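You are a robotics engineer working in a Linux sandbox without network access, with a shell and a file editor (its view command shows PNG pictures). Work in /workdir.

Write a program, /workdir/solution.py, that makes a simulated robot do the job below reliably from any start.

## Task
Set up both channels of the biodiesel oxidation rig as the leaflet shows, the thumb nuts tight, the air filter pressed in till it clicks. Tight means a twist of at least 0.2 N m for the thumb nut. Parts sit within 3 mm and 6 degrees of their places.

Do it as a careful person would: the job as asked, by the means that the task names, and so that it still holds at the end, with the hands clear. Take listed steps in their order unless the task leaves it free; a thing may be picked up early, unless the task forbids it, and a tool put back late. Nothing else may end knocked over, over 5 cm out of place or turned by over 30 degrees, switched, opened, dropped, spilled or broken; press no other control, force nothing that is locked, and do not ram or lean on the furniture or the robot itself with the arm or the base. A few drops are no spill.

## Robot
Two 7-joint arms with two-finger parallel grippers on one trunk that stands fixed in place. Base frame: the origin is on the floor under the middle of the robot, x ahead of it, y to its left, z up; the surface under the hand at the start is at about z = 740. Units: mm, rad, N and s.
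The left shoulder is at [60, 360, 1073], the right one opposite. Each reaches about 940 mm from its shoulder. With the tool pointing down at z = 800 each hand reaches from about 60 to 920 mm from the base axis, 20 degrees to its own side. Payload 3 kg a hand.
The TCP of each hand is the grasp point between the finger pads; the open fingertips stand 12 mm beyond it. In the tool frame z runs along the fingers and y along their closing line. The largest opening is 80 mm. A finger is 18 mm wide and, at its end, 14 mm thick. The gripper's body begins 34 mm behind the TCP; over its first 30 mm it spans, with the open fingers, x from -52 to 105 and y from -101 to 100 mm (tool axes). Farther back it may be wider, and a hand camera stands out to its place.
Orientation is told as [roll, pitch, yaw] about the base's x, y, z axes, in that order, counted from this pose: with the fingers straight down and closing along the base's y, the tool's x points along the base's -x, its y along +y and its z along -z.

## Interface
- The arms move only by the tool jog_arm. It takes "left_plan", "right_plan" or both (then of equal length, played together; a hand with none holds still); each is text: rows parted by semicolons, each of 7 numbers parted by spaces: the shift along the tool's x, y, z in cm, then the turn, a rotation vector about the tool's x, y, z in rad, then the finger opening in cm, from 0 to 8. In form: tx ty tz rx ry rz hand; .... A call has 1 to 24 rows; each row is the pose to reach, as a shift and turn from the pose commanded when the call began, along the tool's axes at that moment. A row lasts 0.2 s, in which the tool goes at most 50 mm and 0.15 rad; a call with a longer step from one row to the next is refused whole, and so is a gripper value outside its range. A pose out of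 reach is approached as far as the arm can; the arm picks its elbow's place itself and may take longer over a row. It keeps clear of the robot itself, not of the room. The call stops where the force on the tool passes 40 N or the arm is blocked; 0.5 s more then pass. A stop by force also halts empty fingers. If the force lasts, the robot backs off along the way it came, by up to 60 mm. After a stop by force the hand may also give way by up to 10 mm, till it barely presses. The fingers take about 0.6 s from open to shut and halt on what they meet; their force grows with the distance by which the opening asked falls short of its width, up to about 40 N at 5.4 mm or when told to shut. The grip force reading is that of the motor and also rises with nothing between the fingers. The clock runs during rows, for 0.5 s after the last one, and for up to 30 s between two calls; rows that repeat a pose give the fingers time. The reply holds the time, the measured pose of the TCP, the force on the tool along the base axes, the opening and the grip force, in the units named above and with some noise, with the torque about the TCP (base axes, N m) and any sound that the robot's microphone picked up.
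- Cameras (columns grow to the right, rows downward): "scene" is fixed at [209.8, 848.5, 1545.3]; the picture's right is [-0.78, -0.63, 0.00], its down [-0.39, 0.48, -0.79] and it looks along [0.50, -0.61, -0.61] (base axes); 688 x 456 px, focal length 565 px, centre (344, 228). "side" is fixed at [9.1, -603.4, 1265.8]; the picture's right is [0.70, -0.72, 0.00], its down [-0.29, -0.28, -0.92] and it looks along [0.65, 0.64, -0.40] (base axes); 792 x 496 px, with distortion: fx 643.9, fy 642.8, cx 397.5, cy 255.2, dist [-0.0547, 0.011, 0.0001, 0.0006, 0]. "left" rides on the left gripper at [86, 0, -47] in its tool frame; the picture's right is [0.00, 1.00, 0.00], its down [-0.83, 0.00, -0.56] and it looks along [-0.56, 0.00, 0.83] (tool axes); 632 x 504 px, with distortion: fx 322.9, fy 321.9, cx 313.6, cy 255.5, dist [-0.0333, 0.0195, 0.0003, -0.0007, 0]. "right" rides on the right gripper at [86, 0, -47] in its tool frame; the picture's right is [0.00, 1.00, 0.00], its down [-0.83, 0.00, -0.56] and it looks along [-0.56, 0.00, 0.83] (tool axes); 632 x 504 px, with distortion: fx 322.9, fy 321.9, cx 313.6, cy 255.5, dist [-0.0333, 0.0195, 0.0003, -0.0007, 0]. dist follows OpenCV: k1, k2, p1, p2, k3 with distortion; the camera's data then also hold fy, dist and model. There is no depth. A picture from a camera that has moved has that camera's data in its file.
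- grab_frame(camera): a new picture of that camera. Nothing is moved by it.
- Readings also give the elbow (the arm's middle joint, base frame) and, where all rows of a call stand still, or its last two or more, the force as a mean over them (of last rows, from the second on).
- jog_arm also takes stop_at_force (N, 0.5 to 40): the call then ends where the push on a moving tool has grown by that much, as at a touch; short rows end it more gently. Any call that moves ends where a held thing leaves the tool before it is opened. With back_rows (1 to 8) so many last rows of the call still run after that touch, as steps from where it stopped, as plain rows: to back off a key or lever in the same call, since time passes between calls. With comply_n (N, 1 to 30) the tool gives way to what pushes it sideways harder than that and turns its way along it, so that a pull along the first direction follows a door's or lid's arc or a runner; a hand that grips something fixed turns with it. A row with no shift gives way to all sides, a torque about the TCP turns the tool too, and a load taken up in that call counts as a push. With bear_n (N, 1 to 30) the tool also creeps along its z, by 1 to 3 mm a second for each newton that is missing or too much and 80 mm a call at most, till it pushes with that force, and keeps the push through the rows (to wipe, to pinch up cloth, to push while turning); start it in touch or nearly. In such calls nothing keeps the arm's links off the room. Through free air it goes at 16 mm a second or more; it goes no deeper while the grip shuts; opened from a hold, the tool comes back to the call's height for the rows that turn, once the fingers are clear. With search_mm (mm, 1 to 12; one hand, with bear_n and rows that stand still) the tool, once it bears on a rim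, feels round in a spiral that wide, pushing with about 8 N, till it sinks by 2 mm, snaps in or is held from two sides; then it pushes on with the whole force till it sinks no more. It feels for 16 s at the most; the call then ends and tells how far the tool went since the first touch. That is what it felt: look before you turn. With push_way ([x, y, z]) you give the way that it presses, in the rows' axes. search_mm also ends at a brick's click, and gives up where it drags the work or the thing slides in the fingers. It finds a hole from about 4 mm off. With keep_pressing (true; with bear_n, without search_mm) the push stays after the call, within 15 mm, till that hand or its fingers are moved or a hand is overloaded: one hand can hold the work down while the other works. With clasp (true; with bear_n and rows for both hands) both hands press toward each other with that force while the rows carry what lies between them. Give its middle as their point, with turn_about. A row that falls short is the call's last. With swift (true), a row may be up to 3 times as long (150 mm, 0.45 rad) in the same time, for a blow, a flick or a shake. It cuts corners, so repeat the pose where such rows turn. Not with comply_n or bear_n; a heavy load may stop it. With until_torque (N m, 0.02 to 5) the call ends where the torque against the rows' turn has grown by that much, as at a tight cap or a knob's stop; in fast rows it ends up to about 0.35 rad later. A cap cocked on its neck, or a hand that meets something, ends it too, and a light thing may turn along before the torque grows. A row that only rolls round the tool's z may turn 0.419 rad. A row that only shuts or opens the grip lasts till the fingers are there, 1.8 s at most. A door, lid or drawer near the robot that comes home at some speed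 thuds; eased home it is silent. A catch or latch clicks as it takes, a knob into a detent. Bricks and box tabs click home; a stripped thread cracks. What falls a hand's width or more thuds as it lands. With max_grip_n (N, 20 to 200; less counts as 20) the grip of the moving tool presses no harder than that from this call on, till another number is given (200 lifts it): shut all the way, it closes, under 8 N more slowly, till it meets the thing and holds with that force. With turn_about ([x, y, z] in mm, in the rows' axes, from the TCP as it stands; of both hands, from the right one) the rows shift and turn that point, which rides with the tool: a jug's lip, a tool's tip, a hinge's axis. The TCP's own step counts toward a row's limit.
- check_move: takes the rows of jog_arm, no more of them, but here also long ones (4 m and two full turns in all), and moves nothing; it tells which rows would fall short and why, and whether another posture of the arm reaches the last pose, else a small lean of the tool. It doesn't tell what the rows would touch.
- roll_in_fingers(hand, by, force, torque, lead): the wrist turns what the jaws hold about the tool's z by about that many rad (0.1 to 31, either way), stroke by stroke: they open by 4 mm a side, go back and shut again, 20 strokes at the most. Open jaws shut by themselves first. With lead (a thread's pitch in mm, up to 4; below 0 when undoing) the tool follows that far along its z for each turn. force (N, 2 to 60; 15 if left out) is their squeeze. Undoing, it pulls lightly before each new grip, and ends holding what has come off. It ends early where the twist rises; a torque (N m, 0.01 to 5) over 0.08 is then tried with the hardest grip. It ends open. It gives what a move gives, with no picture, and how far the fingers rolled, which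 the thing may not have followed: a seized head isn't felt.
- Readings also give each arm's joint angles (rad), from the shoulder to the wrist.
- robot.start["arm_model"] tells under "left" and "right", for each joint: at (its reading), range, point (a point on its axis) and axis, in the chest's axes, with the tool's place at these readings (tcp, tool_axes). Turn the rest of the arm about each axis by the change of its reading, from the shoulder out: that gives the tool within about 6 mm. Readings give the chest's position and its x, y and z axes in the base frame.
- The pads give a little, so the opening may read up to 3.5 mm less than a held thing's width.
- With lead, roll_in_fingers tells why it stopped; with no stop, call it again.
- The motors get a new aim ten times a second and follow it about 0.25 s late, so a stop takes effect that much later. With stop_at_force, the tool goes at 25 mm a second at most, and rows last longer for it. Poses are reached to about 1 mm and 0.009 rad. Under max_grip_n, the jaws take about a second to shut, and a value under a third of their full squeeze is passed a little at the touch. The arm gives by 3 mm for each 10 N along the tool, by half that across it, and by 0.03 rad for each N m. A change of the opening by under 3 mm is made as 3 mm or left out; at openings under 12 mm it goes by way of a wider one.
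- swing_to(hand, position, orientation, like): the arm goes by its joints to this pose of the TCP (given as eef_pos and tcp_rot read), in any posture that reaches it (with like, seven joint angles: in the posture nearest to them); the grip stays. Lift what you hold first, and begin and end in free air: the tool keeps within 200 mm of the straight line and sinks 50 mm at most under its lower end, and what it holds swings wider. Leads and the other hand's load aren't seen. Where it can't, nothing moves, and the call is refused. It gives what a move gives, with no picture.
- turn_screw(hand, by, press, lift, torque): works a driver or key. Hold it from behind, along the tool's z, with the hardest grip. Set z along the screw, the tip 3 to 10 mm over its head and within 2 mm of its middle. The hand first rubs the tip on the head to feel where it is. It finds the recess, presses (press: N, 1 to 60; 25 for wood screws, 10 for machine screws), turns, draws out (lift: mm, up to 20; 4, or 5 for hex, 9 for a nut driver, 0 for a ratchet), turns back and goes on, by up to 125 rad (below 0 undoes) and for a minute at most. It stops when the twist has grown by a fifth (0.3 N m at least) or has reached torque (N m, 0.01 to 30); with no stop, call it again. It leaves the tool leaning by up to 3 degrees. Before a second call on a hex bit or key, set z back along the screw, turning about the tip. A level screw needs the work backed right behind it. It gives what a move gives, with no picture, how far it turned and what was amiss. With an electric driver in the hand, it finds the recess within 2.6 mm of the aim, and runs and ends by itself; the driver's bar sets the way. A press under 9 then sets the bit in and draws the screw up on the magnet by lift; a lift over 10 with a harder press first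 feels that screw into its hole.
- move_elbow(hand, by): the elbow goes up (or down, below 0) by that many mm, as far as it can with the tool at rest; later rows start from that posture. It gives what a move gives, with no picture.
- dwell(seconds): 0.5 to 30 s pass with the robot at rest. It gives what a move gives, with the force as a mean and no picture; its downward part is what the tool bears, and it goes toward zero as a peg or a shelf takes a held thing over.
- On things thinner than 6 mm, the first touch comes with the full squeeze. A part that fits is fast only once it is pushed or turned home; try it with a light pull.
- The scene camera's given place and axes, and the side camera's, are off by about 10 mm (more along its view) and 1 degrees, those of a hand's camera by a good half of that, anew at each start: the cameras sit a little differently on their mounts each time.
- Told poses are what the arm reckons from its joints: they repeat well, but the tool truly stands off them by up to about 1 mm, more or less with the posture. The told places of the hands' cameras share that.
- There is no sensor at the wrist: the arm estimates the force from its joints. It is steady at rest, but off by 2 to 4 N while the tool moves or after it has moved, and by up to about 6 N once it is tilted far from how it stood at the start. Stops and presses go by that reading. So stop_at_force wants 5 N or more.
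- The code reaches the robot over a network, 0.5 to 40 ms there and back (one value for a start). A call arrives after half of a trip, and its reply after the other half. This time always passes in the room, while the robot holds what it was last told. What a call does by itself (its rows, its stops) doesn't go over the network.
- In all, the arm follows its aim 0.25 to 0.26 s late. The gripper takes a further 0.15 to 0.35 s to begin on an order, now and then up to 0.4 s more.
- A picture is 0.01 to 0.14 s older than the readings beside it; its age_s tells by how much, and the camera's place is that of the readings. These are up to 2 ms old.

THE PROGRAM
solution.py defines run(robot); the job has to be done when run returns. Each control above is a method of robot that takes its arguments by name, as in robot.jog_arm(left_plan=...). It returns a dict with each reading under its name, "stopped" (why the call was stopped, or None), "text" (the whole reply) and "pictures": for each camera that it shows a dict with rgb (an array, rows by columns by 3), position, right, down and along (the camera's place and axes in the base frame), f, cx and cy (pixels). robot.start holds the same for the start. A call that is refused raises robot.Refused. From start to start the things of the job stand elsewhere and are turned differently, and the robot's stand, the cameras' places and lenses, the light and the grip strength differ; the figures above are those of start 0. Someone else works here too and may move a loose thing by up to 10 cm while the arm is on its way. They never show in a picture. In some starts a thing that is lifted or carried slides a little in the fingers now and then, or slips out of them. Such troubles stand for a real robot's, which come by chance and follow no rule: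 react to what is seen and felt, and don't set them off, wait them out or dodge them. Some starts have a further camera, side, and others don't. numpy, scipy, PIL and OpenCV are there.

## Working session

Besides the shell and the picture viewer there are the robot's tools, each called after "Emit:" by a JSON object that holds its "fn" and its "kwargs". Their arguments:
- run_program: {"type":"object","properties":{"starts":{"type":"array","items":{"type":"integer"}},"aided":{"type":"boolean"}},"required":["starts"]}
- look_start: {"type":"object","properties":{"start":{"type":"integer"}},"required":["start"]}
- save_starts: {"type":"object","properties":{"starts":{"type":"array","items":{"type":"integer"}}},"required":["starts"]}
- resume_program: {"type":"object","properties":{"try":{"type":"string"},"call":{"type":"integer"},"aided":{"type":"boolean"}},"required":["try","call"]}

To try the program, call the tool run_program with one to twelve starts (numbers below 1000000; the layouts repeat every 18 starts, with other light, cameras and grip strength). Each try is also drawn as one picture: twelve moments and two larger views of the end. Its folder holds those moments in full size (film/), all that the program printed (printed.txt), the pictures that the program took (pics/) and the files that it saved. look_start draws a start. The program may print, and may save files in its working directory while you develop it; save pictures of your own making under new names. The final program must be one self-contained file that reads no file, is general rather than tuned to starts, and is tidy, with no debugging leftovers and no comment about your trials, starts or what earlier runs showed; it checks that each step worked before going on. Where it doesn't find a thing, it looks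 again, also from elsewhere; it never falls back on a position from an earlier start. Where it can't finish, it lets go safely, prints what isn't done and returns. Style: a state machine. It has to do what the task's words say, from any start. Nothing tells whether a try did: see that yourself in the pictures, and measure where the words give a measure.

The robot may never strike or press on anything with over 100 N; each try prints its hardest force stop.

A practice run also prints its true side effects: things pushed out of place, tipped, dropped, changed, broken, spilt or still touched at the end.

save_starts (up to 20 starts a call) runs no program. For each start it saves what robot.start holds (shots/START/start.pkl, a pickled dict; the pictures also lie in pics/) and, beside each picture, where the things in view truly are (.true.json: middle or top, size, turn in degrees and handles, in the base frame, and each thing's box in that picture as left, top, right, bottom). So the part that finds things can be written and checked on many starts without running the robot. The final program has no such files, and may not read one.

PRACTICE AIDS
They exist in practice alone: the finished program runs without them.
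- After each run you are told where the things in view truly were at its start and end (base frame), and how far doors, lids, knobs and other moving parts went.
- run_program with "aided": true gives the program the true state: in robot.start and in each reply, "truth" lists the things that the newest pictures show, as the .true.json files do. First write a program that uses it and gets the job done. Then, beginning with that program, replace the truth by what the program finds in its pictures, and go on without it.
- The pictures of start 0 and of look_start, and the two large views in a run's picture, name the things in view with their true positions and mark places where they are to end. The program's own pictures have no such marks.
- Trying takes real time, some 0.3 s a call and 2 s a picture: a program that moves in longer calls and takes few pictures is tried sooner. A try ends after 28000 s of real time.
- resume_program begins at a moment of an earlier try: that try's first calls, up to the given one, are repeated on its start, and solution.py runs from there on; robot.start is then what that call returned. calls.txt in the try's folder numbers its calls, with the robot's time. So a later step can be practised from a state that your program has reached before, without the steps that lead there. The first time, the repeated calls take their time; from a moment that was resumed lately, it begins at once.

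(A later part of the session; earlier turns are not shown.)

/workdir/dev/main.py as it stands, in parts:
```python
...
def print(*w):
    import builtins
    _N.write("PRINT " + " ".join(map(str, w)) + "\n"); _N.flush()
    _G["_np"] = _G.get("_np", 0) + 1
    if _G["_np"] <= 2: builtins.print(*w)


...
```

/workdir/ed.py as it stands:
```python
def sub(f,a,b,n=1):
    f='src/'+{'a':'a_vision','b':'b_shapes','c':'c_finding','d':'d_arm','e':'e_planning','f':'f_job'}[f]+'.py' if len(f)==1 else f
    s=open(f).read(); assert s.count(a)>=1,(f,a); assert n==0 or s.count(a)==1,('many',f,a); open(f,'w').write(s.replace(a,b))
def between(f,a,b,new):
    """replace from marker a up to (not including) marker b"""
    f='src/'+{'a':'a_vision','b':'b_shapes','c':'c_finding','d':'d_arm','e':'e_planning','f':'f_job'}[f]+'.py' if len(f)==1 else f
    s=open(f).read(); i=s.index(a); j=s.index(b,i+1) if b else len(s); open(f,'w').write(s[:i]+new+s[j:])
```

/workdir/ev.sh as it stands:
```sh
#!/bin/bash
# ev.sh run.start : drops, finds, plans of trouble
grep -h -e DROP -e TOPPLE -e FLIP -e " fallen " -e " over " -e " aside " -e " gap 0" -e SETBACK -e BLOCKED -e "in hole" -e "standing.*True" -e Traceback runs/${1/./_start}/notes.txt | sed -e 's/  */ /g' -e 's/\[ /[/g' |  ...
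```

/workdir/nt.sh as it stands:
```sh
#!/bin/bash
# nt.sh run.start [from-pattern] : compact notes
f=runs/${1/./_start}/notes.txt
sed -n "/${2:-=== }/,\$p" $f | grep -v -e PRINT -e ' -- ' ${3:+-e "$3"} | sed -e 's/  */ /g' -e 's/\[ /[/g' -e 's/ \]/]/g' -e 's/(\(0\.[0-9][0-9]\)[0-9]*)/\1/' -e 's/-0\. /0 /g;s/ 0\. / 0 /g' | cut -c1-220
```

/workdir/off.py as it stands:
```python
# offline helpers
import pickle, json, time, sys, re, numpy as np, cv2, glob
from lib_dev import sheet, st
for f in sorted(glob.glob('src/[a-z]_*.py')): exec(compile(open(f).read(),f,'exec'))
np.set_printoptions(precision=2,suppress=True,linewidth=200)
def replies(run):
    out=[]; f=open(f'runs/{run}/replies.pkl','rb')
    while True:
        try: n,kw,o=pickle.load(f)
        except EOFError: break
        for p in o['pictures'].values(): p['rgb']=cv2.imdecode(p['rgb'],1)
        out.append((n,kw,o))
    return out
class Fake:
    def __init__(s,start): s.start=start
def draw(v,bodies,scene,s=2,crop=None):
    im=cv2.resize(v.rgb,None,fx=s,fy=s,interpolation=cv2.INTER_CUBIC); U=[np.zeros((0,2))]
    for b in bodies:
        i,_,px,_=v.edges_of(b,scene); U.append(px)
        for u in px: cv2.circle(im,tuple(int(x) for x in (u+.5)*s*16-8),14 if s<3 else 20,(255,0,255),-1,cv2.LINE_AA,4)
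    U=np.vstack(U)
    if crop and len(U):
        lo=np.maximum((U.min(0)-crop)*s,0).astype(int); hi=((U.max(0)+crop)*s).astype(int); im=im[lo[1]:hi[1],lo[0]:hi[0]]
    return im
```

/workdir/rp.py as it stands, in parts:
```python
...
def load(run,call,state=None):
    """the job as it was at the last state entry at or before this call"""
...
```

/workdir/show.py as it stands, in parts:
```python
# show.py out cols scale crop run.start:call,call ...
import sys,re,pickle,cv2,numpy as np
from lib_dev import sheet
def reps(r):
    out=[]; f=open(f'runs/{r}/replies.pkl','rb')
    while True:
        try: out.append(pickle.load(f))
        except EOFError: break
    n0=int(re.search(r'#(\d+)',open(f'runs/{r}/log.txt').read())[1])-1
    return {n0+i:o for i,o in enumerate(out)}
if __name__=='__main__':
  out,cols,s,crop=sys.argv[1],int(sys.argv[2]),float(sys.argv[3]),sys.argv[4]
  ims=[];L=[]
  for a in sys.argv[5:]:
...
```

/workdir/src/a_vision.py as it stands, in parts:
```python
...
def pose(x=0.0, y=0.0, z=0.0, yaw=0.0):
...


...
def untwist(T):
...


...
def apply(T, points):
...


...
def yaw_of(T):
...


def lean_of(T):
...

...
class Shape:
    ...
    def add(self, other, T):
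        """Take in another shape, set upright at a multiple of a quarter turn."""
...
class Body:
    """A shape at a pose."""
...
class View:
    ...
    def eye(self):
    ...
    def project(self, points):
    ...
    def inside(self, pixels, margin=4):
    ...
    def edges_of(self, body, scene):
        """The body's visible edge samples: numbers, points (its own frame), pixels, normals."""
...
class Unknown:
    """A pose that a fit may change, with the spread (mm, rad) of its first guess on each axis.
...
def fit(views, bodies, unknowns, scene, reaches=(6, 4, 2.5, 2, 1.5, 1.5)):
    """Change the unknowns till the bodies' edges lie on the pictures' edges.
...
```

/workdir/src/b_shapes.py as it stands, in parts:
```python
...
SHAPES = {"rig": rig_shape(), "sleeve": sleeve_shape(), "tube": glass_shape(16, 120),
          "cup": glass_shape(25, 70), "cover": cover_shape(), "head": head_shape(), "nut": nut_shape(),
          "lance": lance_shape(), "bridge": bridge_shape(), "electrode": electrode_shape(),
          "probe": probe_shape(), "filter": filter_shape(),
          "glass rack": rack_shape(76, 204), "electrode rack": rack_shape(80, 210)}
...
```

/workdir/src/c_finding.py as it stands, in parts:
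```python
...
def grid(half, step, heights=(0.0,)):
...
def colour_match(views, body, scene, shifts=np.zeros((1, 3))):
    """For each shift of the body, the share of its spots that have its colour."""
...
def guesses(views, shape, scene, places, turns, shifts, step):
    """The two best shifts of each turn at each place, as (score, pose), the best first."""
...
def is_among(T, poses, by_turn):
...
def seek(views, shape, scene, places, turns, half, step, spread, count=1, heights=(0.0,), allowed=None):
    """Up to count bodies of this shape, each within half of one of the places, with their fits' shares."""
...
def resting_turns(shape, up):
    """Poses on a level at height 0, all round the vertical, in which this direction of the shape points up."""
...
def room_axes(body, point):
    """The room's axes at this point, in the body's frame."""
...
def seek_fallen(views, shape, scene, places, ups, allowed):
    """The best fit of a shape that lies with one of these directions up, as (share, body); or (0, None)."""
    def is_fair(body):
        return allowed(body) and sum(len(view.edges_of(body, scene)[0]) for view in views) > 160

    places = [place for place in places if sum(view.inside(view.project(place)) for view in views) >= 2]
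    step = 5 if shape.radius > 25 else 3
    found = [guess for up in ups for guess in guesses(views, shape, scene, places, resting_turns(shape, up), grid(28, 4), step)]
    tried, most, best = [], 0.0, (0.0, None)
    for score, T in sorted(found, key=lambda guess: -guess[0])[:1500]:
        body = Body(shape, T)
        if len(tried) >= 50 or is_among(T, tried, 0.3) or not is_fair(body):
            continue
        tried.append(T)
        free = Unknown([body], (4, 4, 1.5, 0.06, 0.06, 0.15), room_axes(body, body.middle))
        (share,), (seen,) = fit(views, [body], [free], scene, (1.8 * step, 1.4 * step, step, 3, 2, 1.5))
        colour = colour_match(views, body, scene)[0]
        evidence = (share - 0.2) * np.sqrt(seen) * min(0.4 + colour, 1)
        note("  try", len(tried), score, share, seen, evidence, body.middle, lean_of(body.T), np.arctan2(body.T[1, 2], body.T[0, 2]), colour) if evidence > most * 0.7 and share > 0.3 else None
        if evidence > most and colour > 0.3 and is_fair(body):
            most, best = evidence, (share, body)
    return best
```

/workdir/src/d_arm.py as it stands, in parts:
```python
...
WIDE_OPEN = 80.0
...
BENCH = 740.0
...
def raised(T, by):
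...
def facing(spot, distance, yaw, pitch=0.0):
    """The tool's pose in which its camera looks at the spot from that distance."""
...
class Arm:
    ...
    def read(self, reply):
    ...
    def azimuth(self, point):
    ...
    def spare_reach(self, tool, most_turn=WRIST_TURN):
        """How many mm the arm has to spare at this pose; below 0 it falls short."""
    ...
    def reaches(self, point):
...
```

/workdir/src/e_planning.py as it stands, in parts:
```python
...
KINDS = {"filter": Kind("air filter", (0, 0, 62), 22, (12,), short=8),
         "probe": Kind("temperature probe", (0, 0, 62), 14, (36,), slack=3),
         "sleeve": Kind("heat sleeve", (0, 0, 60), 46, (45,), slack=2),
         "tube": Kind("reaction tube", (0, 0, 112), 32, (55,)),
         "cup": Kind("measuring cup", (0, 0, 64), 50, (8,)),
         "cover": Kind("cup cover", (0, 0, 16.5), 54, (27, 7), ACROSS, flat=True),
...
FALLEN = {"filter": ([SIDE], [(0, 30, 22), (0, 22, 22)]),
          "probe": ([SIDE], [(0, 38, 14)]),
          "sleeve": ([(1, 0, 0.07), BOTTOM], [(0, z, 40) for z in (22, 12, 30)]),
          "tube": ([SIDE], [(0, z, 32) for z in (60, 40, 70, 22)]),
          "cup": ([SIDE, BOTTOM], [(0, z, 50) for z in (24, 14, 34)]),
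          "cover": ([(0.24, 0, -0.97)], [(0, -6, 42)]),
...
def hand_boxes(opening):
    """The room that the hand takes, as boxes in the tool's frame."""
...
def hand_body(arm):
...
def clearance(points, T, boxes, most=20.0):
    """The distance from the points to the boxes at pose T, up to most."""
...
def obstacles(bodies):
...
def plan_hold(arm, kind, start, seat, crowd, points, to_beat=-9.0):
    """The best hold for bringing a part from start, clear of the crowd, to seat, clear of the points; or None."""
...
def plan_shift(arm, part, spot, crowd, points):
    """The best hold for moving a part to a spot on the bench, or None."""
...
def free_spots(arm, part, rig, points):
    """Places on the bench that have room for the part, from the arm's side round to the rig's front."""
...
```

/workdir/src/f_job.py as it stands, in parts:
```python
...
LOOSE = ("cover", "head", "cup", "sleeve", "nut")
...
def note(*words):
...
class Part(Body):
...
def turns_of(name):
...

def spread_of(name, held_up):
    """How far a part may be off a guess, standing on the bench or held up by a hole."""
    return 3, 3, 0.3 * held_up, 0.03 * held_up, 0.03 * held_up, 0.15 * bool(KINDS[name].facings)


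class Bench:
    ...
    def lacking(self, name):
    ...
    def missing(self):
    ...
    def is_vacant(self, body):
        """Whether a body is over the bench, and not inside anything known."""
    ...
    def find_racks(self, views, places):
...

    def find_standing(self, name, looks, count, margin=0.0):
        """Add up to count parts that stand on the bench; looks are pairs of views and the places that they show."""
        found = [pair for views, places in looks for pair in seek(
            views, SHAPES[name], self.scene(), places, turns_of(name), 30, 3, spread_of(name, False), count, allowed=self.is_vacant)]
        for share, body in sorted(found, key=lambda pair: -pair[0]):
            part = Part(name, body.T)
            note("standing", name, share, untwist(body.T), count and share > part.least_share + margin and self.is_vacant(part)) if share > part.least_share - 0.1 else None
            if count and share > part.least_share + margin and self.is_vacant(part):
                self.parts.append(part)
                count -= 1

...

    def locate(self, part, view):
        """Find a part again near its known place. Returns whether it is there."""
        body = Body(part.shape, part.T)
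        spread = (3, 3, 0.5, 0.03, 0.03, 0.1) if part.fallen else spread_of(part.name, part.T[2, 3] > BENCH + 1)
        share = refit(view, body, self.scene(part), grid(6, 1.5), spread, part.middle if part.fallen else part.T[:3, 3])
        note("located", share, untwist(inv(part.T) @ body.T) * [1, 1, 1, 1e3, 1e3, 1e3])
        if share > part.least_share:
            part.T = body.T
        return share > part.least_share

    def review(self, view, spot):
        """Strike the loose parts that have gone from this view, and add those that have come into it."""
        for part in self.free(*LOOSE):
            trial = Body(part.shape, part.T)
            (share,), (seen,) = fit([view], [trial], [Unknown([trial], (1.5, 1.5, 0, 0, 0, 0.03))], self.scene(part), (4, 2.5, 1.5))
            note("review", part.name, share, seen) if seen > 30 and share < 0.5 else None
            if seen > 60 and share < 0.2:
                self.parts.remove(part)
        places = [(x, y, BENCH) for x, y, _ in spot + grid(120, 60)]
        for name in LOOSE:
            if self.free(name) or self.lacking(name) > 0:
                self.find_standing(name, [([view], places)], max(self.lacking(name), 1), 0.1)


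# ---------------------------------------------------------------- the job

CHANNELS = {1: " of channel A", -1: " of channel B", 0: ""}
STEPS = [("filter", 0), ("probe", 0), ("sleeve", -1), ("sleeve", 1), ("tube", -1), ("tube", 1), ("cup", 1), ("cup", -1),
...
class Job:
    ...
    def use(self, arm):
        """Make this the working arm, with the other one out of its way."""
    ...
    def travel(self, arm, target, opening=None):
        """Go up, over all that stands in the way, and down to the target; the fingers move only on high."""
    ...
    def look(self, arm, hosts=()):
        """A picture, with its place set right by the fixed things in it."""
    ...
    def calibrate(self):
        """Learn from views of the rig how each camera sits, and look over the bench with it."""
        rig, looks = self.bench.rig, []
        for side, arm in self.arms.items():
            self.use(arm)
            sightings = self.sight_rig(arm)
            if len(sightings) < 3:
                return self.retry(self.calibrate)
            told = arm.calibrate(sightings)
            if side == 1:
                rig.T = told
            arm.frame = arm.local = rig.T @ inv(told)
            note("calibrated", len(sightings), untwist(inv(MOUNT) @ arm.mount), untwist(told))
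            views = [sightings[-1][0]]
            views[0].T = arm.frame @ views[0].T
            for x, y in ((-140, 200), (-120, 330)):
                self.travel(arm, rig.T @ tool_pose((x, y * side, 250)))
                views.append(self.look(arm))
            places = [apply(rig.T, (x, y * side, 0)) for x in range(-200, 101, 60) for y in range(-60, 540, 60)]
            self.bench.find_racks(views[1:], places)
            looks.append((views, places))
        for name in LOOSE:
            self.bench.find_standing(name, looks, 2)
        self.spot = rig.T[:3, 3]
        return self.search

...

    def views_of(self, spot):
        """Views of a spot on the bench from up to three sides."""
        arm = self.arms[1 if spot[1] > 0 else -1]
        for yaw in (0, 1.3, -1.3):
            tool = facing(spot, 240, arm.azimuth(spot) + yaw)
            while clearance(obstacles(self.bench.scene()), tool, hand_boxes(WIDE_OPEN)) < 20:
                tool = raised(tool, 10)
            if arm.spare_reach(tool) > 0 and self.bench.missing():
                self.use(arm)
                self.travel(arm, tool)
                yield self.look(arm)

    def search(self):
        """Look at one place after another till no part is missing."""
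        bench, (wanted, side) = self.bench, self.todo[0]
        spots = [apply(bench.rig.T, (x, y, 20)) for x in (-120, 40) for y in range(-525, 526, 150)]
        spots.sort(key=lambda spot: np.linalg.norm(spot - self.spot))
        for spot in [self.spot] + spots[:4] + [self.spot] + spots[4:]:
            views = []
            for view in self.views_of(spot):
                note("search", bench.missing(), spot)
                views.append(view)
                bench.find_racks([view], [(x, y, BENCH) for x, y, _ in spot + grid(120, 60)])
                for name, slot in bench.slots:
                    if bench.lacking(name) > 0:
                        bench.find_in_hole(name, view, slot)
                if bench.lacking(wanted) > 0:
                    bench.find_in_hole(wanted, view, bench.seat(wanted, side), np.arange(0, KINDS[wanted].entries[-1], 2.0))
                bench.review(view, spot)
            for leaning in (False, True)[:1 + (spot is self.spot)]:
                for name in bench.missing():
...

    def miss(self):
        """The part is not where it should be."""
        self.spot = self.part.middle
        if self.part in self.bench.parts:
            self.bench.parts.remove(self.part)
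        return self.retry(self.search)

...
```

View /tmp/a.png

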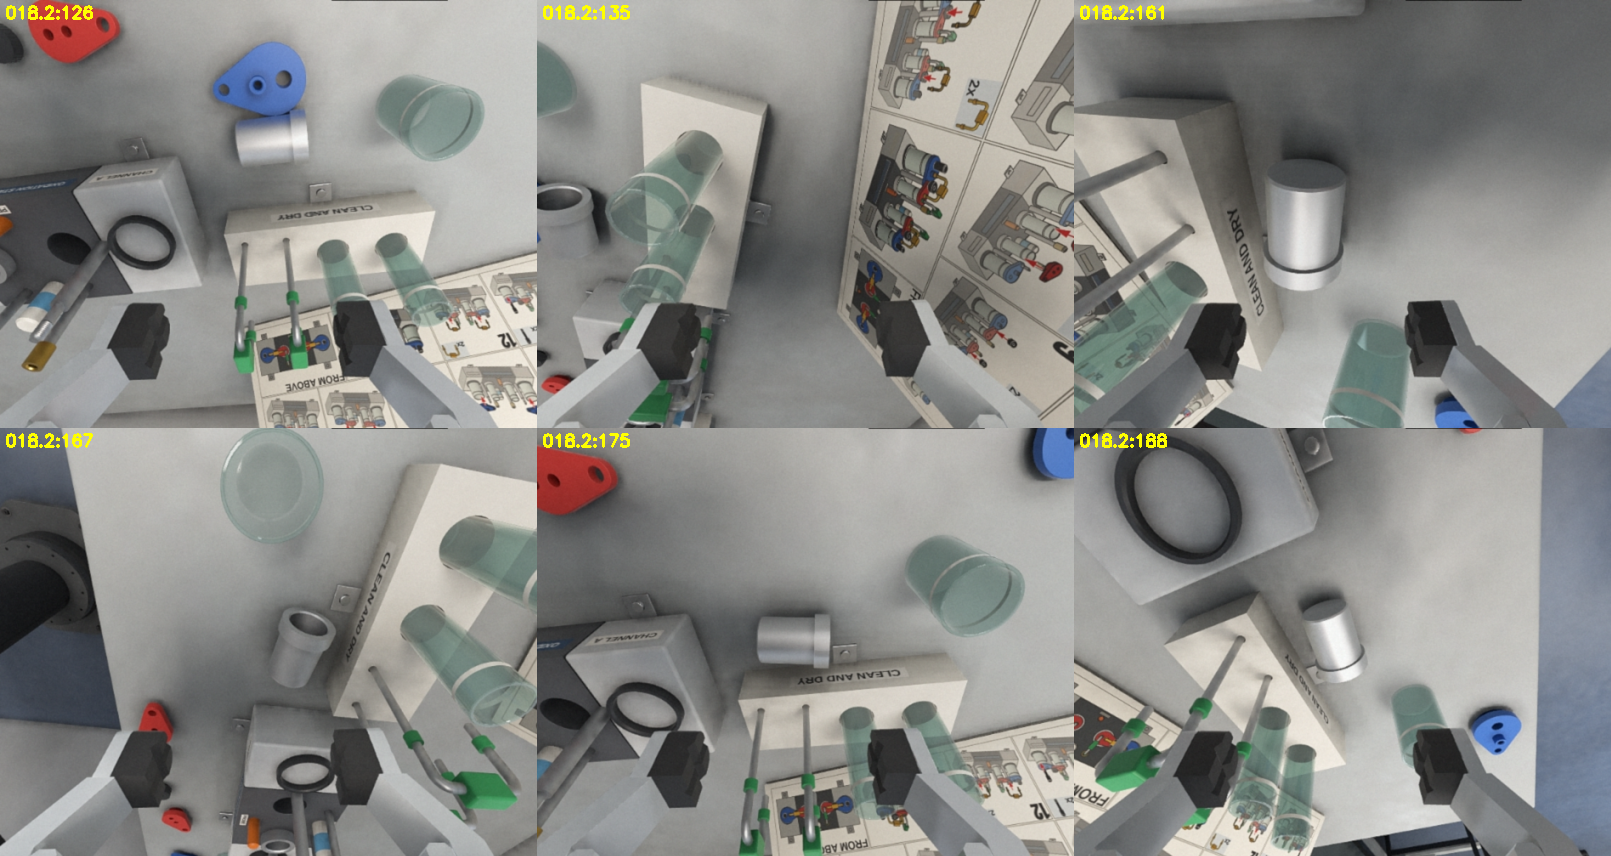

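```bash
cd /workdir && for r in runs/009* runs/01[0-5]*; do grep -B3 -A0 "SETBACK.*recover" $r/notes.txt | grep -e SETBACK | sed "s|^|$r |"; done; for r in runs/009* runs/01[0-8]*; do grep -H SLID $r/notes.txt | cut -c1-170; done | head -40; ./ev.sh 018.5 2500; ./ev.sh 018.9 2500
```

```text
runs/012_start10  156 SETBACK 1 recover
runs/012_start16  170 SETBACK 1 recover
runs/012_start2  139 SETBACK 1 recover
runs/015_start10   98 SETBACK 1 recover
runs/011_start14/notes.txt: 212 in hand 0.80 0.94 [-0.11  0.02  0.09 -1.72 -6.03 -3.42] [-0.85 -0.03  0.59  0.02  0.7   0.72] SLID
runs/011_start5/notes.txt: 199 in hand 0.75 0.86 [-0.09 -0.14  0.11 -0.34  1.07 -4.07] [-1.24 -0.14  0.74  0.14 -4.48 -1.35] SLID
runs/011_start5/notes.txt: 202 in hand 0.78 0.89 [ 0.07 -0.04 -0.07  1.42  3.8   3.83] [ 0.56  0.   -0.28 -0.12 -0.05  2.2 ] SLID
runs/011_start5/notes.txt: 209 in hand 0.36 0.57 [ 0.07 -0.04 -0.33  0.06  2.59 -3.48] [-0.13  0.11 -0.55 -0.24 25.43  1.29] SLID
runs/011_start5/notes.txt: 249 in hand 0.59 0.78 [ 0.18  0.15  0.27 -0.89  2.36  2.36] [ 0.13  0.14  2.24 -0.9  -2.03  1.38] SLID
runs/011_start6/notes.txt: 213 in hand 0.61 0.78 [-0.03  0.04 -0.01 -0.44 -2.33  0.76] [-0.88  0.03  0.56 -0.09  0.3   1.9 ] SLID
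runs/012_start1/notes.txt: 193 in hand 0.53 0.87 [-0.19 -0.06 -0.08 -2.58 -5.44 -9.51] [ 0.01  0.01 -0.29  1.2  47.54  1.75] SLID
runs/012_start12/notes.txt: 270 in hand 0.60 0.83 [ 0.05 -0.18  0.    2.85  2.21 -3.93] [ 0.58 -0.19  4.86  3.38  0.66 -5.09] SLID
runs/012_start16/notes.txt:  71 in hand 0.35 0.95 [ 0.08  0.03  0.19 -0.25  2.05 -0.07] [-0.02  0.04  2.7  -0.33 -3.31 -0.56] SLID
runs/012_start16/notes.txt: 157 in hand 0.35 0.91 [-0.2  -0.05 -0.11 -1.27 -4.55 -6.44] [-0.04  0.03 -0.23  0.33 49.98 -1.16] SLID
runs/012_start7/notes.txt: 214 in hand 0.74 0.85 [-0.08 -0.03  0.15 -1.98 -6.69 -4.06] [-0.76 -0.1   0.59  0.13  1.21  0.17] SLID
runs/015_start10/notes.txt: 184 in hand 0.54 0.89 [-0.11  0.08  0.08 -1.82 -4.33 -4.38] [-0.02  0.02 -0.05  0.02 25.69  0.78] SLID
runs/015_start10/notes.txt: 390 in hand 0.57 0.78 [ 0.02  0.06  0.01 -0.53  2.22  0.34] [ -0.04   0.01   1.98  -0.11 -31.95  -0.36] SLID
runs/015_start15/notes.txt: 111 in hand 0.59 0.70 [ 0.02 -0.01  0.01  0.26  0.13 -0.  ] [-0.76 -0.08  0.7   1.74 -3.86 -0.09] SLID
runs/015_start15/notes.txt: 155 in hand 0.41 0.90 [ 0.17 -0.    0.23  0.96  1.37  3.17] [ -0.     0.02   0.05  -0.51 -51.73   2.7 ] SLID
runs/015_start15/notes.txt: 192 in hand 0.48 0.60 [-0.1   0.14 -0.25 -0.39 -1.11  3.61] [  0.01   0.01   0.08  -0.04 -53.     1.17] SLID
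runs/016_start12/notes.txt:  52 in hand 0.36 0.46 [-0.03 -0.02 -0.09  0.03  0.5   0.6 ] [ 0.71  0.1   0.2  -0.23 30.68 -1.57] SLID
runs/017_start12/notes.txt:  53 in hand 0.43 0.67 [ 0.14 -0.04  0.18  0.11 -1.07 -1.  ] [ 0.63  0.06  0.77 -0.05 32.37 -0.64] SLID
runs/017_start12/notes.txt: 546 in hand 0.38 0.71 [ 0.02  0.01  0.01 -0.09  0.09  0.37] [ -0.73  -0.04  -2.68   0.29 174.17  -0.96] SLID
runs/017_start3/notes.txt: 113 in hand 0.42 0.66 [ 0.03  0.04  0.04 -0.65  0.49 -0.03] [-0.05  0.02  1.22 -0.72 -1.69 -0.01] SLID
runs/017_start3/notes.txt: 353 in hand 0.38 0.77 [-0.16  0.   -0.26  0.09 -1.78 -1.78] [  0.03  -0.22  -0.    -0.86 -47.92 -15.6 ] SLID
runs/017_start8/notes.txt: 131 in hand 0.52 0.64 [-0.1   0.05 -0.19 -0.74  0.43 -0.02] [ 0.76  0.08 -0.79 -1.11 25.28  0.14] SLID
runs/017_start8/notes.txt: 177 in hand 0.31 0.54 [ 0.07  0.04  0.13 -0.01 -2.38  1.05] [ 2.26  0.01  0.25 -0.   30.1  -0.44] SLID
runs/017_start8/notes.txt: 200 in hand 0.21 0.81 [-0.02 -0.02 -0.08  0.1  -1.24  0.01] [ 0.01 -0.01  2.54 -0.16 -1.34 -0.  ] SLID
runs/017_start8/notes.txt: 369 in hand 0.39 0.74 [-0.04  0.17 -0.08 -0.31 -0.56  5.06] [  0.05   0.19  -0.24   0.74 -34.57  11.99] SLID
runs/017_start8/notes.txt: 420 in hand 0.45 0.71 [ 0.25  0.12  0.16 -0.14 -0.97  1.68] [  0.04  -0.02   1.41   0.04 -80.28  -3.69] SLID
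runs/017_start8/notes.txt: 423 in hand 0.36 0.69 [ 0.13  0.2   0.03 -0.54 -2.01  3.46] [  0.74   0.09   0.59  -0.21 -55.67  -0.6 ] SLID
runs/018_start2/notes.txt:  49 in hand 0.23 0.84 [ 0.02  0.11 -0.05 -0.83  0.96 -0.67] [ 0.4  -0.06  2.15  1.16  2.76  0.63] SLID
runs/018_start9/notes.txt: 107 in hand 0.13 0.68 [-0.02 -0.01 -0.06  0.41  0.06  0.01] [ 0.1  -0.11  5.48  0.69  0.14 -0.04] SLID
runs/018_start9/notes.txt: 302 in hand 0.19 0.81 [-0.03 -0.12 -0.04  0.25  0.65 -3.46] [ 5.22 -0.18  0.23  0.19 32.32 -8.9 ] SLID
runs/018_start9/notes.txt: 408 in hand 0.11 0.23 [ 0.03 -0.03  0.01  0.71  2.52 -0.85] [ 0.04  0.03 10.73 -1.08  1.05  0.92] SLID
runs/018_start9/notes.txt: 417 in hand 0.17 0.36 [-0.03 -0.02 -0.02  0.2  -0.4  -0.28] [  -0.01   -0.05   -1.45    0.54 -499.36   -0.34] SLID
69 DROP sleeve 57.26;73 std cover 0.97;77 fallen sleeve 0.63;77 over sleeve right m-4.81;110 DROP sleeve 71.48;114 std sleeve 0.64;123 fallen sleeve 0.74;123 fallen cup 0.54;123 over cup left m9.77;132 taker aside;145 over sleeve left m8.51;155 put_back;160 over sleeve left m8.32;170 put_back;175 over sleeve left m8.50;185 put_back;190 over sleeve left m8.47;193 over sleeve left m8.46;202 put_back;207 over sleeve left m8.47;217 put_back;222 over sleeve left m8.45;

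55 DROP probe 21.82;59 hole probe 0.92;81 std sleeve 0.78;99 std sleeve 0.66;118 DROP tube 80.56;122 hole tube 0.63;190 FLIP cover 43.00;203 fallen cover 0.87;218 over cover left m8.38;226 taker aside;246 DROP cover 76.52;253 std cover 0.95;267 aside head left m9.54;306 FLIP head 25.20;319 fallen head 0.84;319 over head left m9.67;359 FLIP nut 24.10;370 std nut 0.80;398 DROP lance 83.57;399 BLOCKED stopped in;399 back_off;406 carry;412 carry;420 put_back;433 hole lance 0.85;461 DROP lance 55.20;469 fallen lance 0.70;471 fallen lance 0.00;471 fallen lance L0.00;477 fallen lance 0.60;479 fallen lance 0.00;479 fallen lance L0.00;485 fallen lance 0.59;487 fallen lance 0.00;487 fallen lance L0.00;493 fallen lance 0.58;495 fallen lance 0.00;495 fallen lance L0.00;501 fallen lance 0.61;503 fallen lance 0.00;503 fallen lance L0.00;509 fallen lance 0.61;511 fallen lance 0.00;511 fallen lance L0.00;517 fallen lance 0.59;519 fallen lance 0.00;519 fallen lance L0.00;525 fallen lance 0.61;527 fallen lance 0.00;527 fallen lance L0.00;533 fallen lance 0.60;
```

```bash
cd /workdir && ./nt.sh 018.5 | awk '$1>=108 && $1<=175' | grep -v -e " look " -e " try " | cut -c1-170 | head -70; ./nt.sh 018.9 | awk '$1>=365 && $1<=402' | grep -v -e " look " -e " try "| cut -c1-170
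```

```text
 108 down True [-0.17 0.74 0.59 0 0 0.]
 109 gap 45.20 [0.4 -0.5 1.8]
 110 gripped [0.73] [124.] [0.41 0.34 0 0 0. 0.32] [-0.06 0.27 -0.38]
 110 DROP sleeve 71.48
 112 SETBACK 1 recover
 112 SETBACK 2 search
 114 search ['sleeve'] [698.58 238.09 798.76]
 114 in hole sleeve 0.20 [0.69 0.95 1.91 -0.01 0 -0.]
 114 review cup 0.25 284.00
 114 standing sleeve 0.64 [849.98 376.57 740. 0 0. 0.] True
 114 standing nut 0.57 [721.64 340.01 740. 0 0. 0.] False
 114 plan sleeve left seat 5.79 [849.98 376.57 800.] -2.57 [725.51 93.86 809.65] -1.09 0.00
 117 refit 0.14 141.00 [1.5 1.5 0.]
 117 located 0.14 [1.03 2.34 0 0. 0 0.]
 117 SETBACK 3 search
 119 search ['sleeve'] [849.98 376.57 769.5]
 121 search ['sleeve'] [849.98 376.57 769.5]
 121 review cup 0.16 168.00
 121 standing sleeve 0.48 [760.17 478.94 740. 0 0. 0.] False
 123 search ['sleeve', 'cup'] [849.98 376.57 769.5]
 123 fallen sleeve False 0.74 (([687.61, 289.5 , 761.38]), 1.5060872803391563)
 123 fallen cup False 0.54 (([653.2 , 324.49, 776.01]), 3.116092764525185)
 123 plan cup left over 9.77 [653.04 324.27 787.06] -0.35 [653.04 324.27 787.06] -0.35 0.03
 126 refit 0.52 284.00 [-1.5 0 0.]
 126 located 0.52 [0.1 -2.05 -0.02 1.02 -13.17 88.46]
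 126 review cup 0.49 284.00
 128 down True [0.02 -0.56 -0.46 0 0 -0.]
 129 gap 49.40 [0. 0.1 1.]
 130 gripped [0.42] [230.] [-0.24 -0.29 0 -4.72 5.74 0.12] [-0.4 -0.58 40.48]
 132 in hand 0.36 0.34 [-0.04 -0.05 -0.01 0.64 -1.88 0.27] [-0.03 -0.04 -0.04 0.44 -2.78 0.23] 
 132 taker aside 10.00 [-0.52 -0.66 40.47 -2.74 1.52 0.01] 0.55 0.17 0.00
 134 refit 0.39 263.00 [3.9 5.2 2.67]
 134 offered [-5.31 0.05 5.17 -2.93 12.63 -1.35]
 136 down True [0.74 -0.03 0.44 0 0 0.]
 137 gap 50.20 [-0.3 1.3 1.5]
 138 gripped [0.26] [178.] [-0.08 0.19 0.04 -0.81 1.08 -1.54] [-1.23 0.44 -0.58]
 145 SETBACK 4 choose
 145 plan sleeve left over 8.51 [677.04 275.59 760.25] 0.91 [677.04 275.59 760.25] 0.91 0.11
 148 refit 0.76 101.00 [0. 0 0.]
 148 located 0.76 [0.11 -0.4 -0.22 -1.35 -0.46 -0.08]
 150 down True [0.35 -0.39 0.18 0 0 0.]
 151 gap 38.80 [-0.3 0.7 0.8]
 152 gripped [0.96] [52.] [-0.5 -0.38 -0.31 4.9 -3.87 1.93] [-47.44 0.44 -3.41]
 155 in hand 0.97 0.97 [0. 0.02 0.02 0 -1.08 -0.18] [-0.01 0.02 0.03 0 -1.36 -0.18] 
 155 SETBACK 5 put_back
 160 plan sleeve left over 8.32 [676.84 275. 761.73] 0.91 [676.84 275. 761.73] 0.91 0.11
 163 refit 0.80 100.00 [-1.5 1.5 0.]
 163 located 0.80 [0.28 -1.26 0.17 4.83 -8.27 0.31]
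 165 down True [-0.08 -0.65 -0.15 0 0. 0.]
 166 gap 38.80 [0.9 2.2 1.4]
 167 gripped [0.98] [51.] [0.08 -0.03 -0.13 4.15 -3.33 5.77] [-47.51 0.37 -2.92]
 170 in hand 0.94 0.92 [-0.02 0.01 0.02 0.01 -1.64 -0.63] [0.06 0.01 -0.25 0 -17.74 -0.1] 
 170 SETBACK 6 put_back
 175 plan sleeve left over 8.50 [676.71 275.54 760.05] 0.92 [676.71 275.54 760.05] 0.92 0.11
 366 SETBACK 1 recover
 366 SETBACK 2 search
 368 search ['nut'] [635.83 349.89 763.]
 368 standing nut 0.64 [635.3 351.81 740. 0 0. 0.] False
 370 search ['nut'] [635.83 349.89 763.]
 370 standing nut 0.80 [636.65 349.51 740. 0 0. 0.] True
 370 plan nut right seat 7.84 [606.29 105.09 755.99] 0.17 [725.25 -28.43 896.99] 1.53 0.00
 373 refit 0.93 83.00 [0. 0 0.]
 373 located 0.93 [-0.05 0.07 0 0. 0 0.]
 375 down True [0.2 1.01 -0.22 0 0. 0.]
 376 gap 24.50 [1.4 -0.1 1.2]
 377 gripped [0.94] [52.] [-0.35 0.33 -0.01 0 0. -0.32] [-0.14 -0.63 0.98]
 379 in hand 1.00 1.00 [-0.03 0.04 0 0.03 0.54 -0.02] [-0.02 0.05 0 0.03 1.03 -0.02] 
 380 hover [0.15 0.35 14.82]
 381 lowered True [0.17 0.07 8.22] [-0.4 -2.5 2.6]
 382 rolled 16.00 False 5.04 [0.15 0.43 5.02] 
 384 rolled 16.00 False 1.85 [-0.04 -0.39 1.42] 
 386 rolled 7.28 True 0.40 [-0.58 -0.37 1.62] 
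 390 check 0.95 83.00 [-0.12 -0.18 -0.12 0.19 -1.03 0.]
 390 plan lance left seat 7.54 [780.59 256.9 886.9] -0.00 [750.53 13.68 918.49] -0.01 0.00
 394 refit 0.90 106.00 [0. 0 0.]
 394 located 0.90 [0.26 -0.52 -0.01 -2.18 6.4 -4.19]
 396 down True [-0.68 0.77 -1.08 0 0 -0.]
 397 gap 11.20 [-0.6 0.2 1.8]
 398 gripped [0.83] [86.] [0.01 0.53 0 -3.22 2.87 -8.06] [0.8 -0.18 1.3]
 398 DROP lance 83.57
 399 BLOCKED stopped in row 4 (left hand): the held thing left the tool; the commanded pose is now the measured one
 399 SETBACK 1 back_off
 402 in hand 0.15 0.16 [0.03 0 0.01 -0.06 2.62 0.07] [0.04 0.05 9.78 -1.61 3.04 1.21] 
```

```bash
cd /workdir && for r in 012_start10 012_start16 012_start2 015_start10; do echo == $r; grep -B4 -A8 "SETBACK.*recover" runs/$r/notes.txt | grep -v -e " look " -e " -- "| cut -c1-150; done; grep -l "left the tool" runs/*/log.txt; grep -h -B1 -A0 "left the tool" runs/*/log.txt | grep -v STOPPED | cut -c1-170 | head -40
```

```text
== 012_start10
 154 gap 52.90 [-0.6 -3.2 -0.1]
 155 gripped [0.93] [184.] [ 0.65  0.14 -0.01  0.    0.    1.47] [-0.02  0.11 -0.1 ]
 156 SETBACK 1 recover
 156 SETBACK 2 search
 158 search ['cover'] [ 587.66 -198.1   781.46] 0
 158 standing cover 0.57 [ 555.68 -261.59  740.      0.      0.      1.24] False
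 158 standing head 0.47 [583.42 -82.59 740.     0.     0.     0.96] False
== 012_start16
 168 gap 53.10 [-0.2 -1.2  0.6]
 169 gripped [0.91] [184.] [ 0.18 -0.28 -0.01  0.    0.    1.87] [-0.29  0.2  -0.64]
 170 SETBACK 1 recover
 170 SETBACK 2 search
 172 search ['cover'] [596.36 308.45 781.48] 0
 172 standing cover 0.97 [607.27 330.01 740.    -0.    -0.    -2.03] True
 172 standing head 0.41 [594.75 201.55 740.     0.     0.    -1.12] False
== 012_start2
 137 gap 49.70 [ 1.2 -1.1  1.7]
 138 gripped [0.64] [196.] [ 0.24  0.2   0.01  0.    0.   -2.32] [-0.05 -0.36 -0.34]
 139 SETBACK 1 recover
 139 SETBACK 2 search
 141 search ['cup'] [ 673.31 -238.17  805.05] 0
 141 standing cup 0.32 [ 616.65 -166.47  740.      0.      0.      0.  ] False
== 015_start10
  96 gap 31.50 [-0.5  0.5  1.6]
  97 gripped [0.72] [158.] [ 0.66  0.09  0.01 -6.12  0.67 -1.41] [-0.19  0.45  0.17]
  98 SETBACK 1 recover
  98 SETBACK 2 search
 100 search ['tube'] [776.5  344.93 830.05]
 100 in hole tube 0.81 [ 1.58 -0.03 -0.01 -0.   -0.    0.  ]
=== [('tube', -1)] call 100 t=176
runs/010_start5/log.txt
runs/010_start6/log.txt
runs/012_start10/log.txt
runs/012_start16/log.txt
runs/012_start2/log.txt
runs/015_start10/log.txt
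runs/017_start12/log.txt
runs/017_start3/log.txt
runs/017_start8/log.txt
runs/018_start9/log.txt
chest axes: [[1.0, 0.0, 0.0001], [0.0, 1.0, 0.0001], [-0.0001, -0.0001, 1.0]]
stopped in row 4 (left hand): the held thing left the tool; the commanded pose is now the measured one
--
chest axes: [[1.0, 0.0, 0.0], [0.0, 1.0, 0.0], [0.0, 0.0, 1.0]]
stopped in row 4 (right hand): the held thing left the tool; the commanded pose is now the measured one
--
chest axes: [[1.0, 0.0, 0.0], [0.0, 1.0, 0.0001], [0.0, -0.0001, 1.0]]
stopped in row 6 (right hand): the held thing left the tool; the commanded pose is now the measured one
--
chest axes: [[1.0, 0.0, 0.0001], [0.0, 1.0, 0.0001], [-0.0001, -0.0001, 1.0]]
stopped in row 5 (left hand): the held thing left the tool; the commanded pose is now the measured one
--
chest axes: [[1.0, 0.0, 0.0001], [0.0, 1.0, -0.0001], [-0.0001, 0.0001, 1.0]]
stopped in row 4 (right hand): the held thing left the tool; the commanded pose is now the measured one
--
chest axes: [[1.0, 0.0, 0.0], [0.0, 1.0, 0.0], [0.0, 0.0, 1.0]]
stopped in row 4 (left hand): the held thing left the tool; the commanded pose is now the measured one
--
heard: thud
stopped in row 10 (right hand): the held thing left the tool; the commanded pose is now the measured one
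--
heard: thud
stopped in row 10 (right hand): the held thing left the tool; the commanded pose is now the measured one
--
chest axes: [[1.0, -0.0001, 0.0], [0.0001, 1.0, 0.0001], [0.0, -0.0001, 1.0]]
stopped in row 4 (right hand): the held thing left the tool; the commanded pose is now the measured one
--
chest axes: [[1.0, 0.0, -0.0001], [0.0, 1.0, 0.0001], [0.0001, -0.0001, 1.0]]
stopped in row 4 (right hand): the held thing left the tool; the commanded pose is now the measured one
--
chest axes: [[1.0, -0.0001, 0.0002], [0.0001, 1.0, 0.0], [-0.0002, 0.0, 1.0]]
stopped in row 4 (left hand): the held thing left the tool; the commanded pose is now the measured one
```

```bash
cd /workdir && cat > /tmp/t1.py <<'E'
exec(open('rp.py').read())
job=load('018.5',155,'take_over')
giver,part=job.arm,job.part; taker=job.arms[-giver.side]
for p in job.bench.parts: print(p.name,p.step,p.middle,round(lean_of(p.T),2)) if p.name in LOOSE else None
scene=job.bench.scene(part); points=obstacles(scene); crowd=obstacles(scene+[hand_body(giver)])
seat=job.bench.seat('sleeve',1)
for spot in free_spots(taker,part,job.bench.rig.T,points):
    spot=spot@pose(yaw=yaw_of(seat))
    print(spot[:2,3],giver.reaches(spot[:3,3]),bool(giver.reaches(spot[:3,3]) and plan_hold(giver,part.kind,spot,seat,points,points)),bool(plan_shift(taker,part,spot,crowd,points)))
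E
python3 /tmp/t1.py
```

```text
cover None [584.38 338.67 751.15] 0.0
head None [571.03 201.45 747.15] 0.0
head None [563.51 -53.95 747.15] 0.0
cup None [ 654.29 -289.79  774.7 ] 0.0
nut None [580.68  77.89 746.65] 0.0
nut None [632.52 130.53 746.65] 0.0
cover None [ 606.33 -184.46  751.5 ] 0.0
sleeve ('sleeve', -1) [725.53   9.76 779.15] 0.0
sleeve None [ 576.29    1.05 1002.03] 0.0
cup None [ 565.37 -266.93  775.05] 0.0
[ 564.08 -327.6 ] False False True
[ 603.98 -357.74] False False True
[ 563.98 -357.6 ] False False True
[ 643.98 -357.87] False False True
[ 603.88 -387.73] False False True
[ 563.88 -387.6 ] False False True
[ 643.88 -387.87] False False True
[ 603.78 -417.73] False False True
[ 563.78 -417.6 ] False False True
[ 643.77 -417.87] False False True
```

```bash
cd /workdir && cp -r src src_018 && cat ed.py && cat > /tmp/e1.py <<'E'
exec(open('ed.py').read())
# ---- finding
sub('c','''    """The best fit of a shape that lies with one of these directions up, as (share, body); or (0, None)."""
    def is_fair(body):
        return allowed(body) and sum(len(view.edges_of(body, scene)[0]) for view in views) > 160

    places = [place for place in places if sum(view.inside(view.project(place)) for view in views) >= 2]
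    step = 5 if shape.radius > 25 else 3
    found = [guess for up in ups for guess in guesses(views, shape, scene, places, resting_turns(shape, up), grid(28, 4), step)]
    tried, most, best = [], 0.0, (0.0, None)
    for score, T in sorted(found, key=lambda guess: -guess[0])[:1500]:
        body = Body(shape, T)
        if len(tried) >= 50 or is_among(T, tried, 0.3) or not is_fair(body):
            continue
        tried.append(T)
        free = Unknown([body], (4, 4, 1.5, 0.06, 0.06, 0.15), room_axes(body, body.middle))
        (share,), (seen,) = fit(views, [body], [free], scene, (1.8 * step, 1.4 * step, step, 3, 2, 1.5))
        colour = colour_match(views, body, scene)[0]
        evidence = (share - 0.2) * np.sqrt(seen) * min(0.4 + colour, 1)
        note("  try", len(tried), score, share, seen, evidence, body.middle, lean_of(body.T), np.arctan2(body.T[1, 2], body.T[0, 2]), colour) if evidence > most * 0.7 and share > 0.3 else None
        if evidence > most and colour > 0.3 and is_fair(body):
            most, best = evidence, (share, body)
    return best
''','''    """Bodies of this shape that lie with one of these directions up, with their fits' shares."""
    def is_fair(body):
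        return allowed(body) and sum(len(view.edges_of(body, scene)[0]) for view in views) > 160

    step = 5 if shape.radius > 25 else 3
    guessed = [guess for up in ups for guess in guesses(views, shape, scene, places, resting_turns(shape, up), grid(28, 4), step)]
    tried, found = [], []
    for _, T in sorted(guessed, key=lambda guess: -guess[0])[:1500]:
        body = Body(shape, T)
        if len(tried) >= 50 or is_among(T, tried, 0.3) or not is_fair(body):
            continue
        tried.append(T)
        free = Unknown([body], (4, 4, 1.5, 0.06, 0.06, 0.15), room_axes(body, body.middle))
        (share,), _ = fit(views, [body], [free], scene, (1.8 * step, 1.4 * step, step, 3, 2, 1.5))
        if colour_match(views, body, scene)[0] > 0.3 and is_fair(body):
            found.append((share, body))
    return found


def evidence(views, body, scene):
    """How strongly the views speak for a body: the more of it they show, the more its fit counts."""
    (share,), (seen,) = fit(views, [body], [], scene, (1.5,))
    return (share - 0.2) * np.sqrt(seen) * min(0.4 + colour_match(views, body, scene)[0], 1)
''')
between('f','    def find_standing(','    def locate(','''    def standing(self, name, views, places, count=1):
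        """Fits of parts that stand on the bench."""
        return seek(views, SHAPES[name], self.scene(), places, turns_of(name), 30, 3, spread_of(name, False), count,
                    allowed=self.is_vacant)

    def in_hole(self, name, views, T, depth=0.0):
        """Fits of a part that stands in the slot or seat T, up to depth over it."""
        if any(np.linalg.norm((part.T - T)[:2, 3]) < 12 for part in self.parts if part.name == name):
            return []
        spread = np.add(spread_of(name, True), (0, 0, min(depth, 2), 0, 0, 0))
        turns = [pose(yaw=yaw_of(T)) @ R for R in turns_of(name)]
        return seek(views, SHAPES[name], self.scene(), [T[:3, 3]], turns, 0 if depth else 4, 2, spread,
                    heights=np.arange(0, depth + 1, 2.0))

    def lying(self, name, views, places, ups):
        """Fits of parts that lie on the bench or on a rack."""
        tops = [apply(rack.T, (0, y, z)) for rack in self.racks for y in (-80, -27, 27, 80) for z in (42, 34)]
        return seek_fallen(views, SHAPES[name], self.scene(), places + shown_twice(views, tops), ups, self.is_vacant)

    def add_standing(self, name, looks, count, margin=0.0):
        """Add up to count parts that stand on the bench; looks are pairs of views and the places that they show."""
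        found = [pair for views, places in looks for pair in self.standing(name, views, places, count)]
        for share, body in sorted(found, key=lambda pair: -pair[0]):
            part = Part(name, body.T)
            note("standing", name, share, untwist(body.T), count and share > part.least_share + margin and self.is_vacant(part)) if share > part.least_share - 0.1 else None
            if count and share > part.least_share + margin and self.is_vacant(part):
                self.parts.append(part)
                count -= 1

    def add_missing(self, name, views, spot, step, closely):
        """Add a part near the spot in its likeliest pose: standing, in a hole, lying or, if sought closely, leaning."""
        least, places = Part(name, np.eye(4)).least_share, shown_twice(views, places_round(spot, 180))
        found = self.standing(name, views, places) if name in LOOSE else []
        found += [pair for kind, slot in self.slots if kind == name for pair in self.in_hole(name, views, slot)]
        if name == step[0]:
            found += self.in_hole(name, views, self.seat(*step), KINDS[name].entries[-1])
        found += self.lying(name, views, places, FALLEN[name][0])
        if closely and all(share < least + 0.15 for share, _ in found):
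            found += self.lying(name, views, places, leanings(name))
        for share, body in sorted(found, key=lambda pair: -pair[0])[:3]:  # dev
            note("  try", name, share, evidence(views, body, self.scene()), body.middle, lean_of(body.T))
        bodies = [body for share, body in found if share > least - 0.03]
        if bodies:
            self.parts.append(Part(name, max(bodies, key=lambda body: evidence(views, body, self.scene())).T))
            note("found", name, self.parts[-1].middle, lean_of(self.parts[-1].T))

''')
between('f','    def review(','\n\n# ---------------------------------------------------------------- the job','''    def strike_gone(self, views, most):
        """Strike the loose parts of which the views show less than most of what they should."""
        for part in self.free(*LOOSE):
            trial = Body(part.shape, part.T)
            unknown = Unknown([trial], (1.5, 1.5, 0, 0, 0, 0.03), room_axes(part, part.T[:3, 3]))
            (share,), (seen,) = fit(views, [trial], [unknown], self.scene(part), (4, 2.5, 1.5))
            note("review", part.name, share, seen) if seen > 30 and share < 0.5 else None
            if seen > 60 * len(views) and share < max(most * part.least_share, 0.2):
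                self.parts.remove(part)

    def review(self, view, spot):
        """Strike the loose parts that have gone from this view, and add those that have come into it."""
        self.strike_gone([view], 0.3)
        for name in LOOSE:
            if self.free(name) or self.lacking(name) > 0:
                self.add_standing(name, [([view], places_round(spot, 120))], max(self.lacking(name), 1), 0.1)
''')
sub('f','''def spread_of(name, held_up):''','''def leanings(name):
    """Directions on a part, one of which points nearly up however it leans."""
    return [(np.sin(a) * np.cos(b), np.sin(a) * np.sin(b), np.cos(a)) for a in np.arange(0.15, 2.6, 0.3)
            for b in (np.arange(0, 2 * np.pi, 0.45 / np.sin(a)) if KINDS[name].facings else [0])]


def places_round(spot, half):
    return [np.array([x, y, BENCH]) for x, y, _ in spot + grid(half, 60)]


def shown_twice(views, places):
    return [place for place in places if sum(view.inside(view.project(place)) for view in views) >= 2]


def spread_of(name, held_up):''')
sub('f','self.bench.find_standing(name, looks, 2)','self.bench.add_standing(name, looks, 2)')
between('f','    def views_of(','    def miss(','''    def views_of(self, spot):
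        """Views of a spot on the bench from up to three sides."""
        arm, views = self.arms[1 if spot[1] > 0 else -1], []
        for yaw in (0, 1.3, -1.3):
            tool = facing(spot, 240, arm.azimuth(spot) + yaw)
            while clearance(obstacles(self.bench.scene()), tool, hand_boxes(WIDE_OPEN)) < 20:
                tool = raised(tool, 10)
            if arm.spare_reach(tool) > 0:
                self.use(arm)
                self.travel(arm, tool)
                views.append(self.look(arm))
        return views

    def search(self):
        """Look at one place after another till no part is missing."""
        bench, step = self.bench, self.todo[0]
        spots = [apply(bench.rig.T, (x, y, 20)) for x in (-120, 40) for y in range(-525, 526, 150)]
        spots.sort(key=lambda spot: np.linalg.norm(spot - self.spot))
        for spot in [self.spot] + spots[:4] + [self.spot] + spots[4:]:
            if not bench.missing():
                break
            views = self.views_of(spot)
            note("search", bench.missing(), spot, len(views))
            bench.find_racks(views, places_round(spot, 120))
            bench.strike_gone(views, 0.8)
            for name in bench.missing():
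                bench.add_missing(name, views, spot, step, spot is self.spot)
        return self.choose if bench.free(step[0]) else self.finish

''')
E
python3 /tmp/e1.py && cat o16.py
```

```text
def sub(f,a,b,n=1):
    f='src/'+{'a':'a_vision','b':'b_shapes','c':'c_finding','d':'d_arm','e':'e_planning','f':'f_job'}[f]+'.py' if len(f)==1 else f
    s=open(f).read(); assert s.count(a)>=1,(f,a); assert n==0 or s.count(a)==1,('many',f,a); open(f,'w').write(s.replace(a,b))
def between(f,a,b,new):
    """replace from marker a up to (not including) marker b"""
    f='src/'+{'a':'a_vision','b':'b_shapes','c':'c_finding','d':'d_arm','e':'e_planning','f':'f_job'}[f]+'.py' if len(f)==1 else f
    s=open(f).read(); i=s.index(a); j=s.index(b,i+1) if b else len(s); open(f,'w').write(s[:i]+new+s[j:])
from o7 import *
rng=np.random.default_rng(int(sys.argv[1]))
for idx,(name,side) in enumerate(STEPS):
    if len(sys.argv)>2 and name not in sys.argv[2].split(','): continue
    job=mkjob(int(rng.integers(18))); b=job.bench
    for n,s in STEPS[:idx]:
        p=sorted(b.free(n),key=lambda q:-s*q.T[1,3])[0]; p.T=b.seat(n,s); p.step=job.todo.pop(0)
    part=sorted(b.free(name),key=lambda q:-side*q.T[1,3])[0]
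    ups=FALLEN[name][0]; up=ups[rng.integers(len(ups))]; turns=resting_turns(part.shape,up)
    c=part.middle.copy()
    pts=obstacles(b.scene(part))
    for k in range(200):
        T=pose(c[0]+rng.normal()*(30+k),c[1]+rng.normal()*(30+k),BENCH)@turns[rng.integers(len(turns))]
        sk=apply(T,part.shape.skin[::7])
        from scipy.spatial import cKDTree
        if cKDTree(pts[:,:2]).query(sk[:,:2])[0].min()>8 and 530<sk[:,0].min() and sk[:,0].max()<880 and b.is_vacant(Body(part.shape,T)): break
    part.T=T; t=time.time()
    for q in b.free(name):
        if q is not part: q.step='x'
    s=job.choose(); t=time.time()-t
    if s.__name__!='approach' or job.part is not part: print(name,side,up,'NO PLAN',part.middle.round(),s.__name__,job.part.name); continue
    h=job.hold; giver=h.arm; held=inv(h.take)@part.T
    meeting = apply(b.rig.T, (-150, 0, 245)) * (1, 0, 1)
    tilt = min(np.pi-lean_of(held), np.pi / 2)
    tool=tool_pose(meeting, -giver.side * np.pi / 2, -tilt)
    msg='%s %d up%s at %s: %s m%.1f wind %.2f t%.1f | tilt %.2f spare %.0f'%(name,side,up,part.middle.round(),giver.name,h.merit,giver.winding(h.take)-giver.easy_heading(h.take),t,tilt,giver.spare_reach(tool))
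    giver.told=giver.aim=tool; giver.gap=h.width; part.T=tool@held; taker=job.arms[-giver.side]
    t=time.time(); h2=job.plan([taker],[hand_body(giver)])
    print(msg,'lean %.2f'%lean_of(part.T),'| taker',h2 and '%s m%.1f wind %.2f lean %.2f'%(h2.aim,h2.merit,taker.winding(h2.take)-taker.easy_heading(h2.take),np.pi-lean_of(h2.take)),'t%.1f'%(time.time()-t))
```

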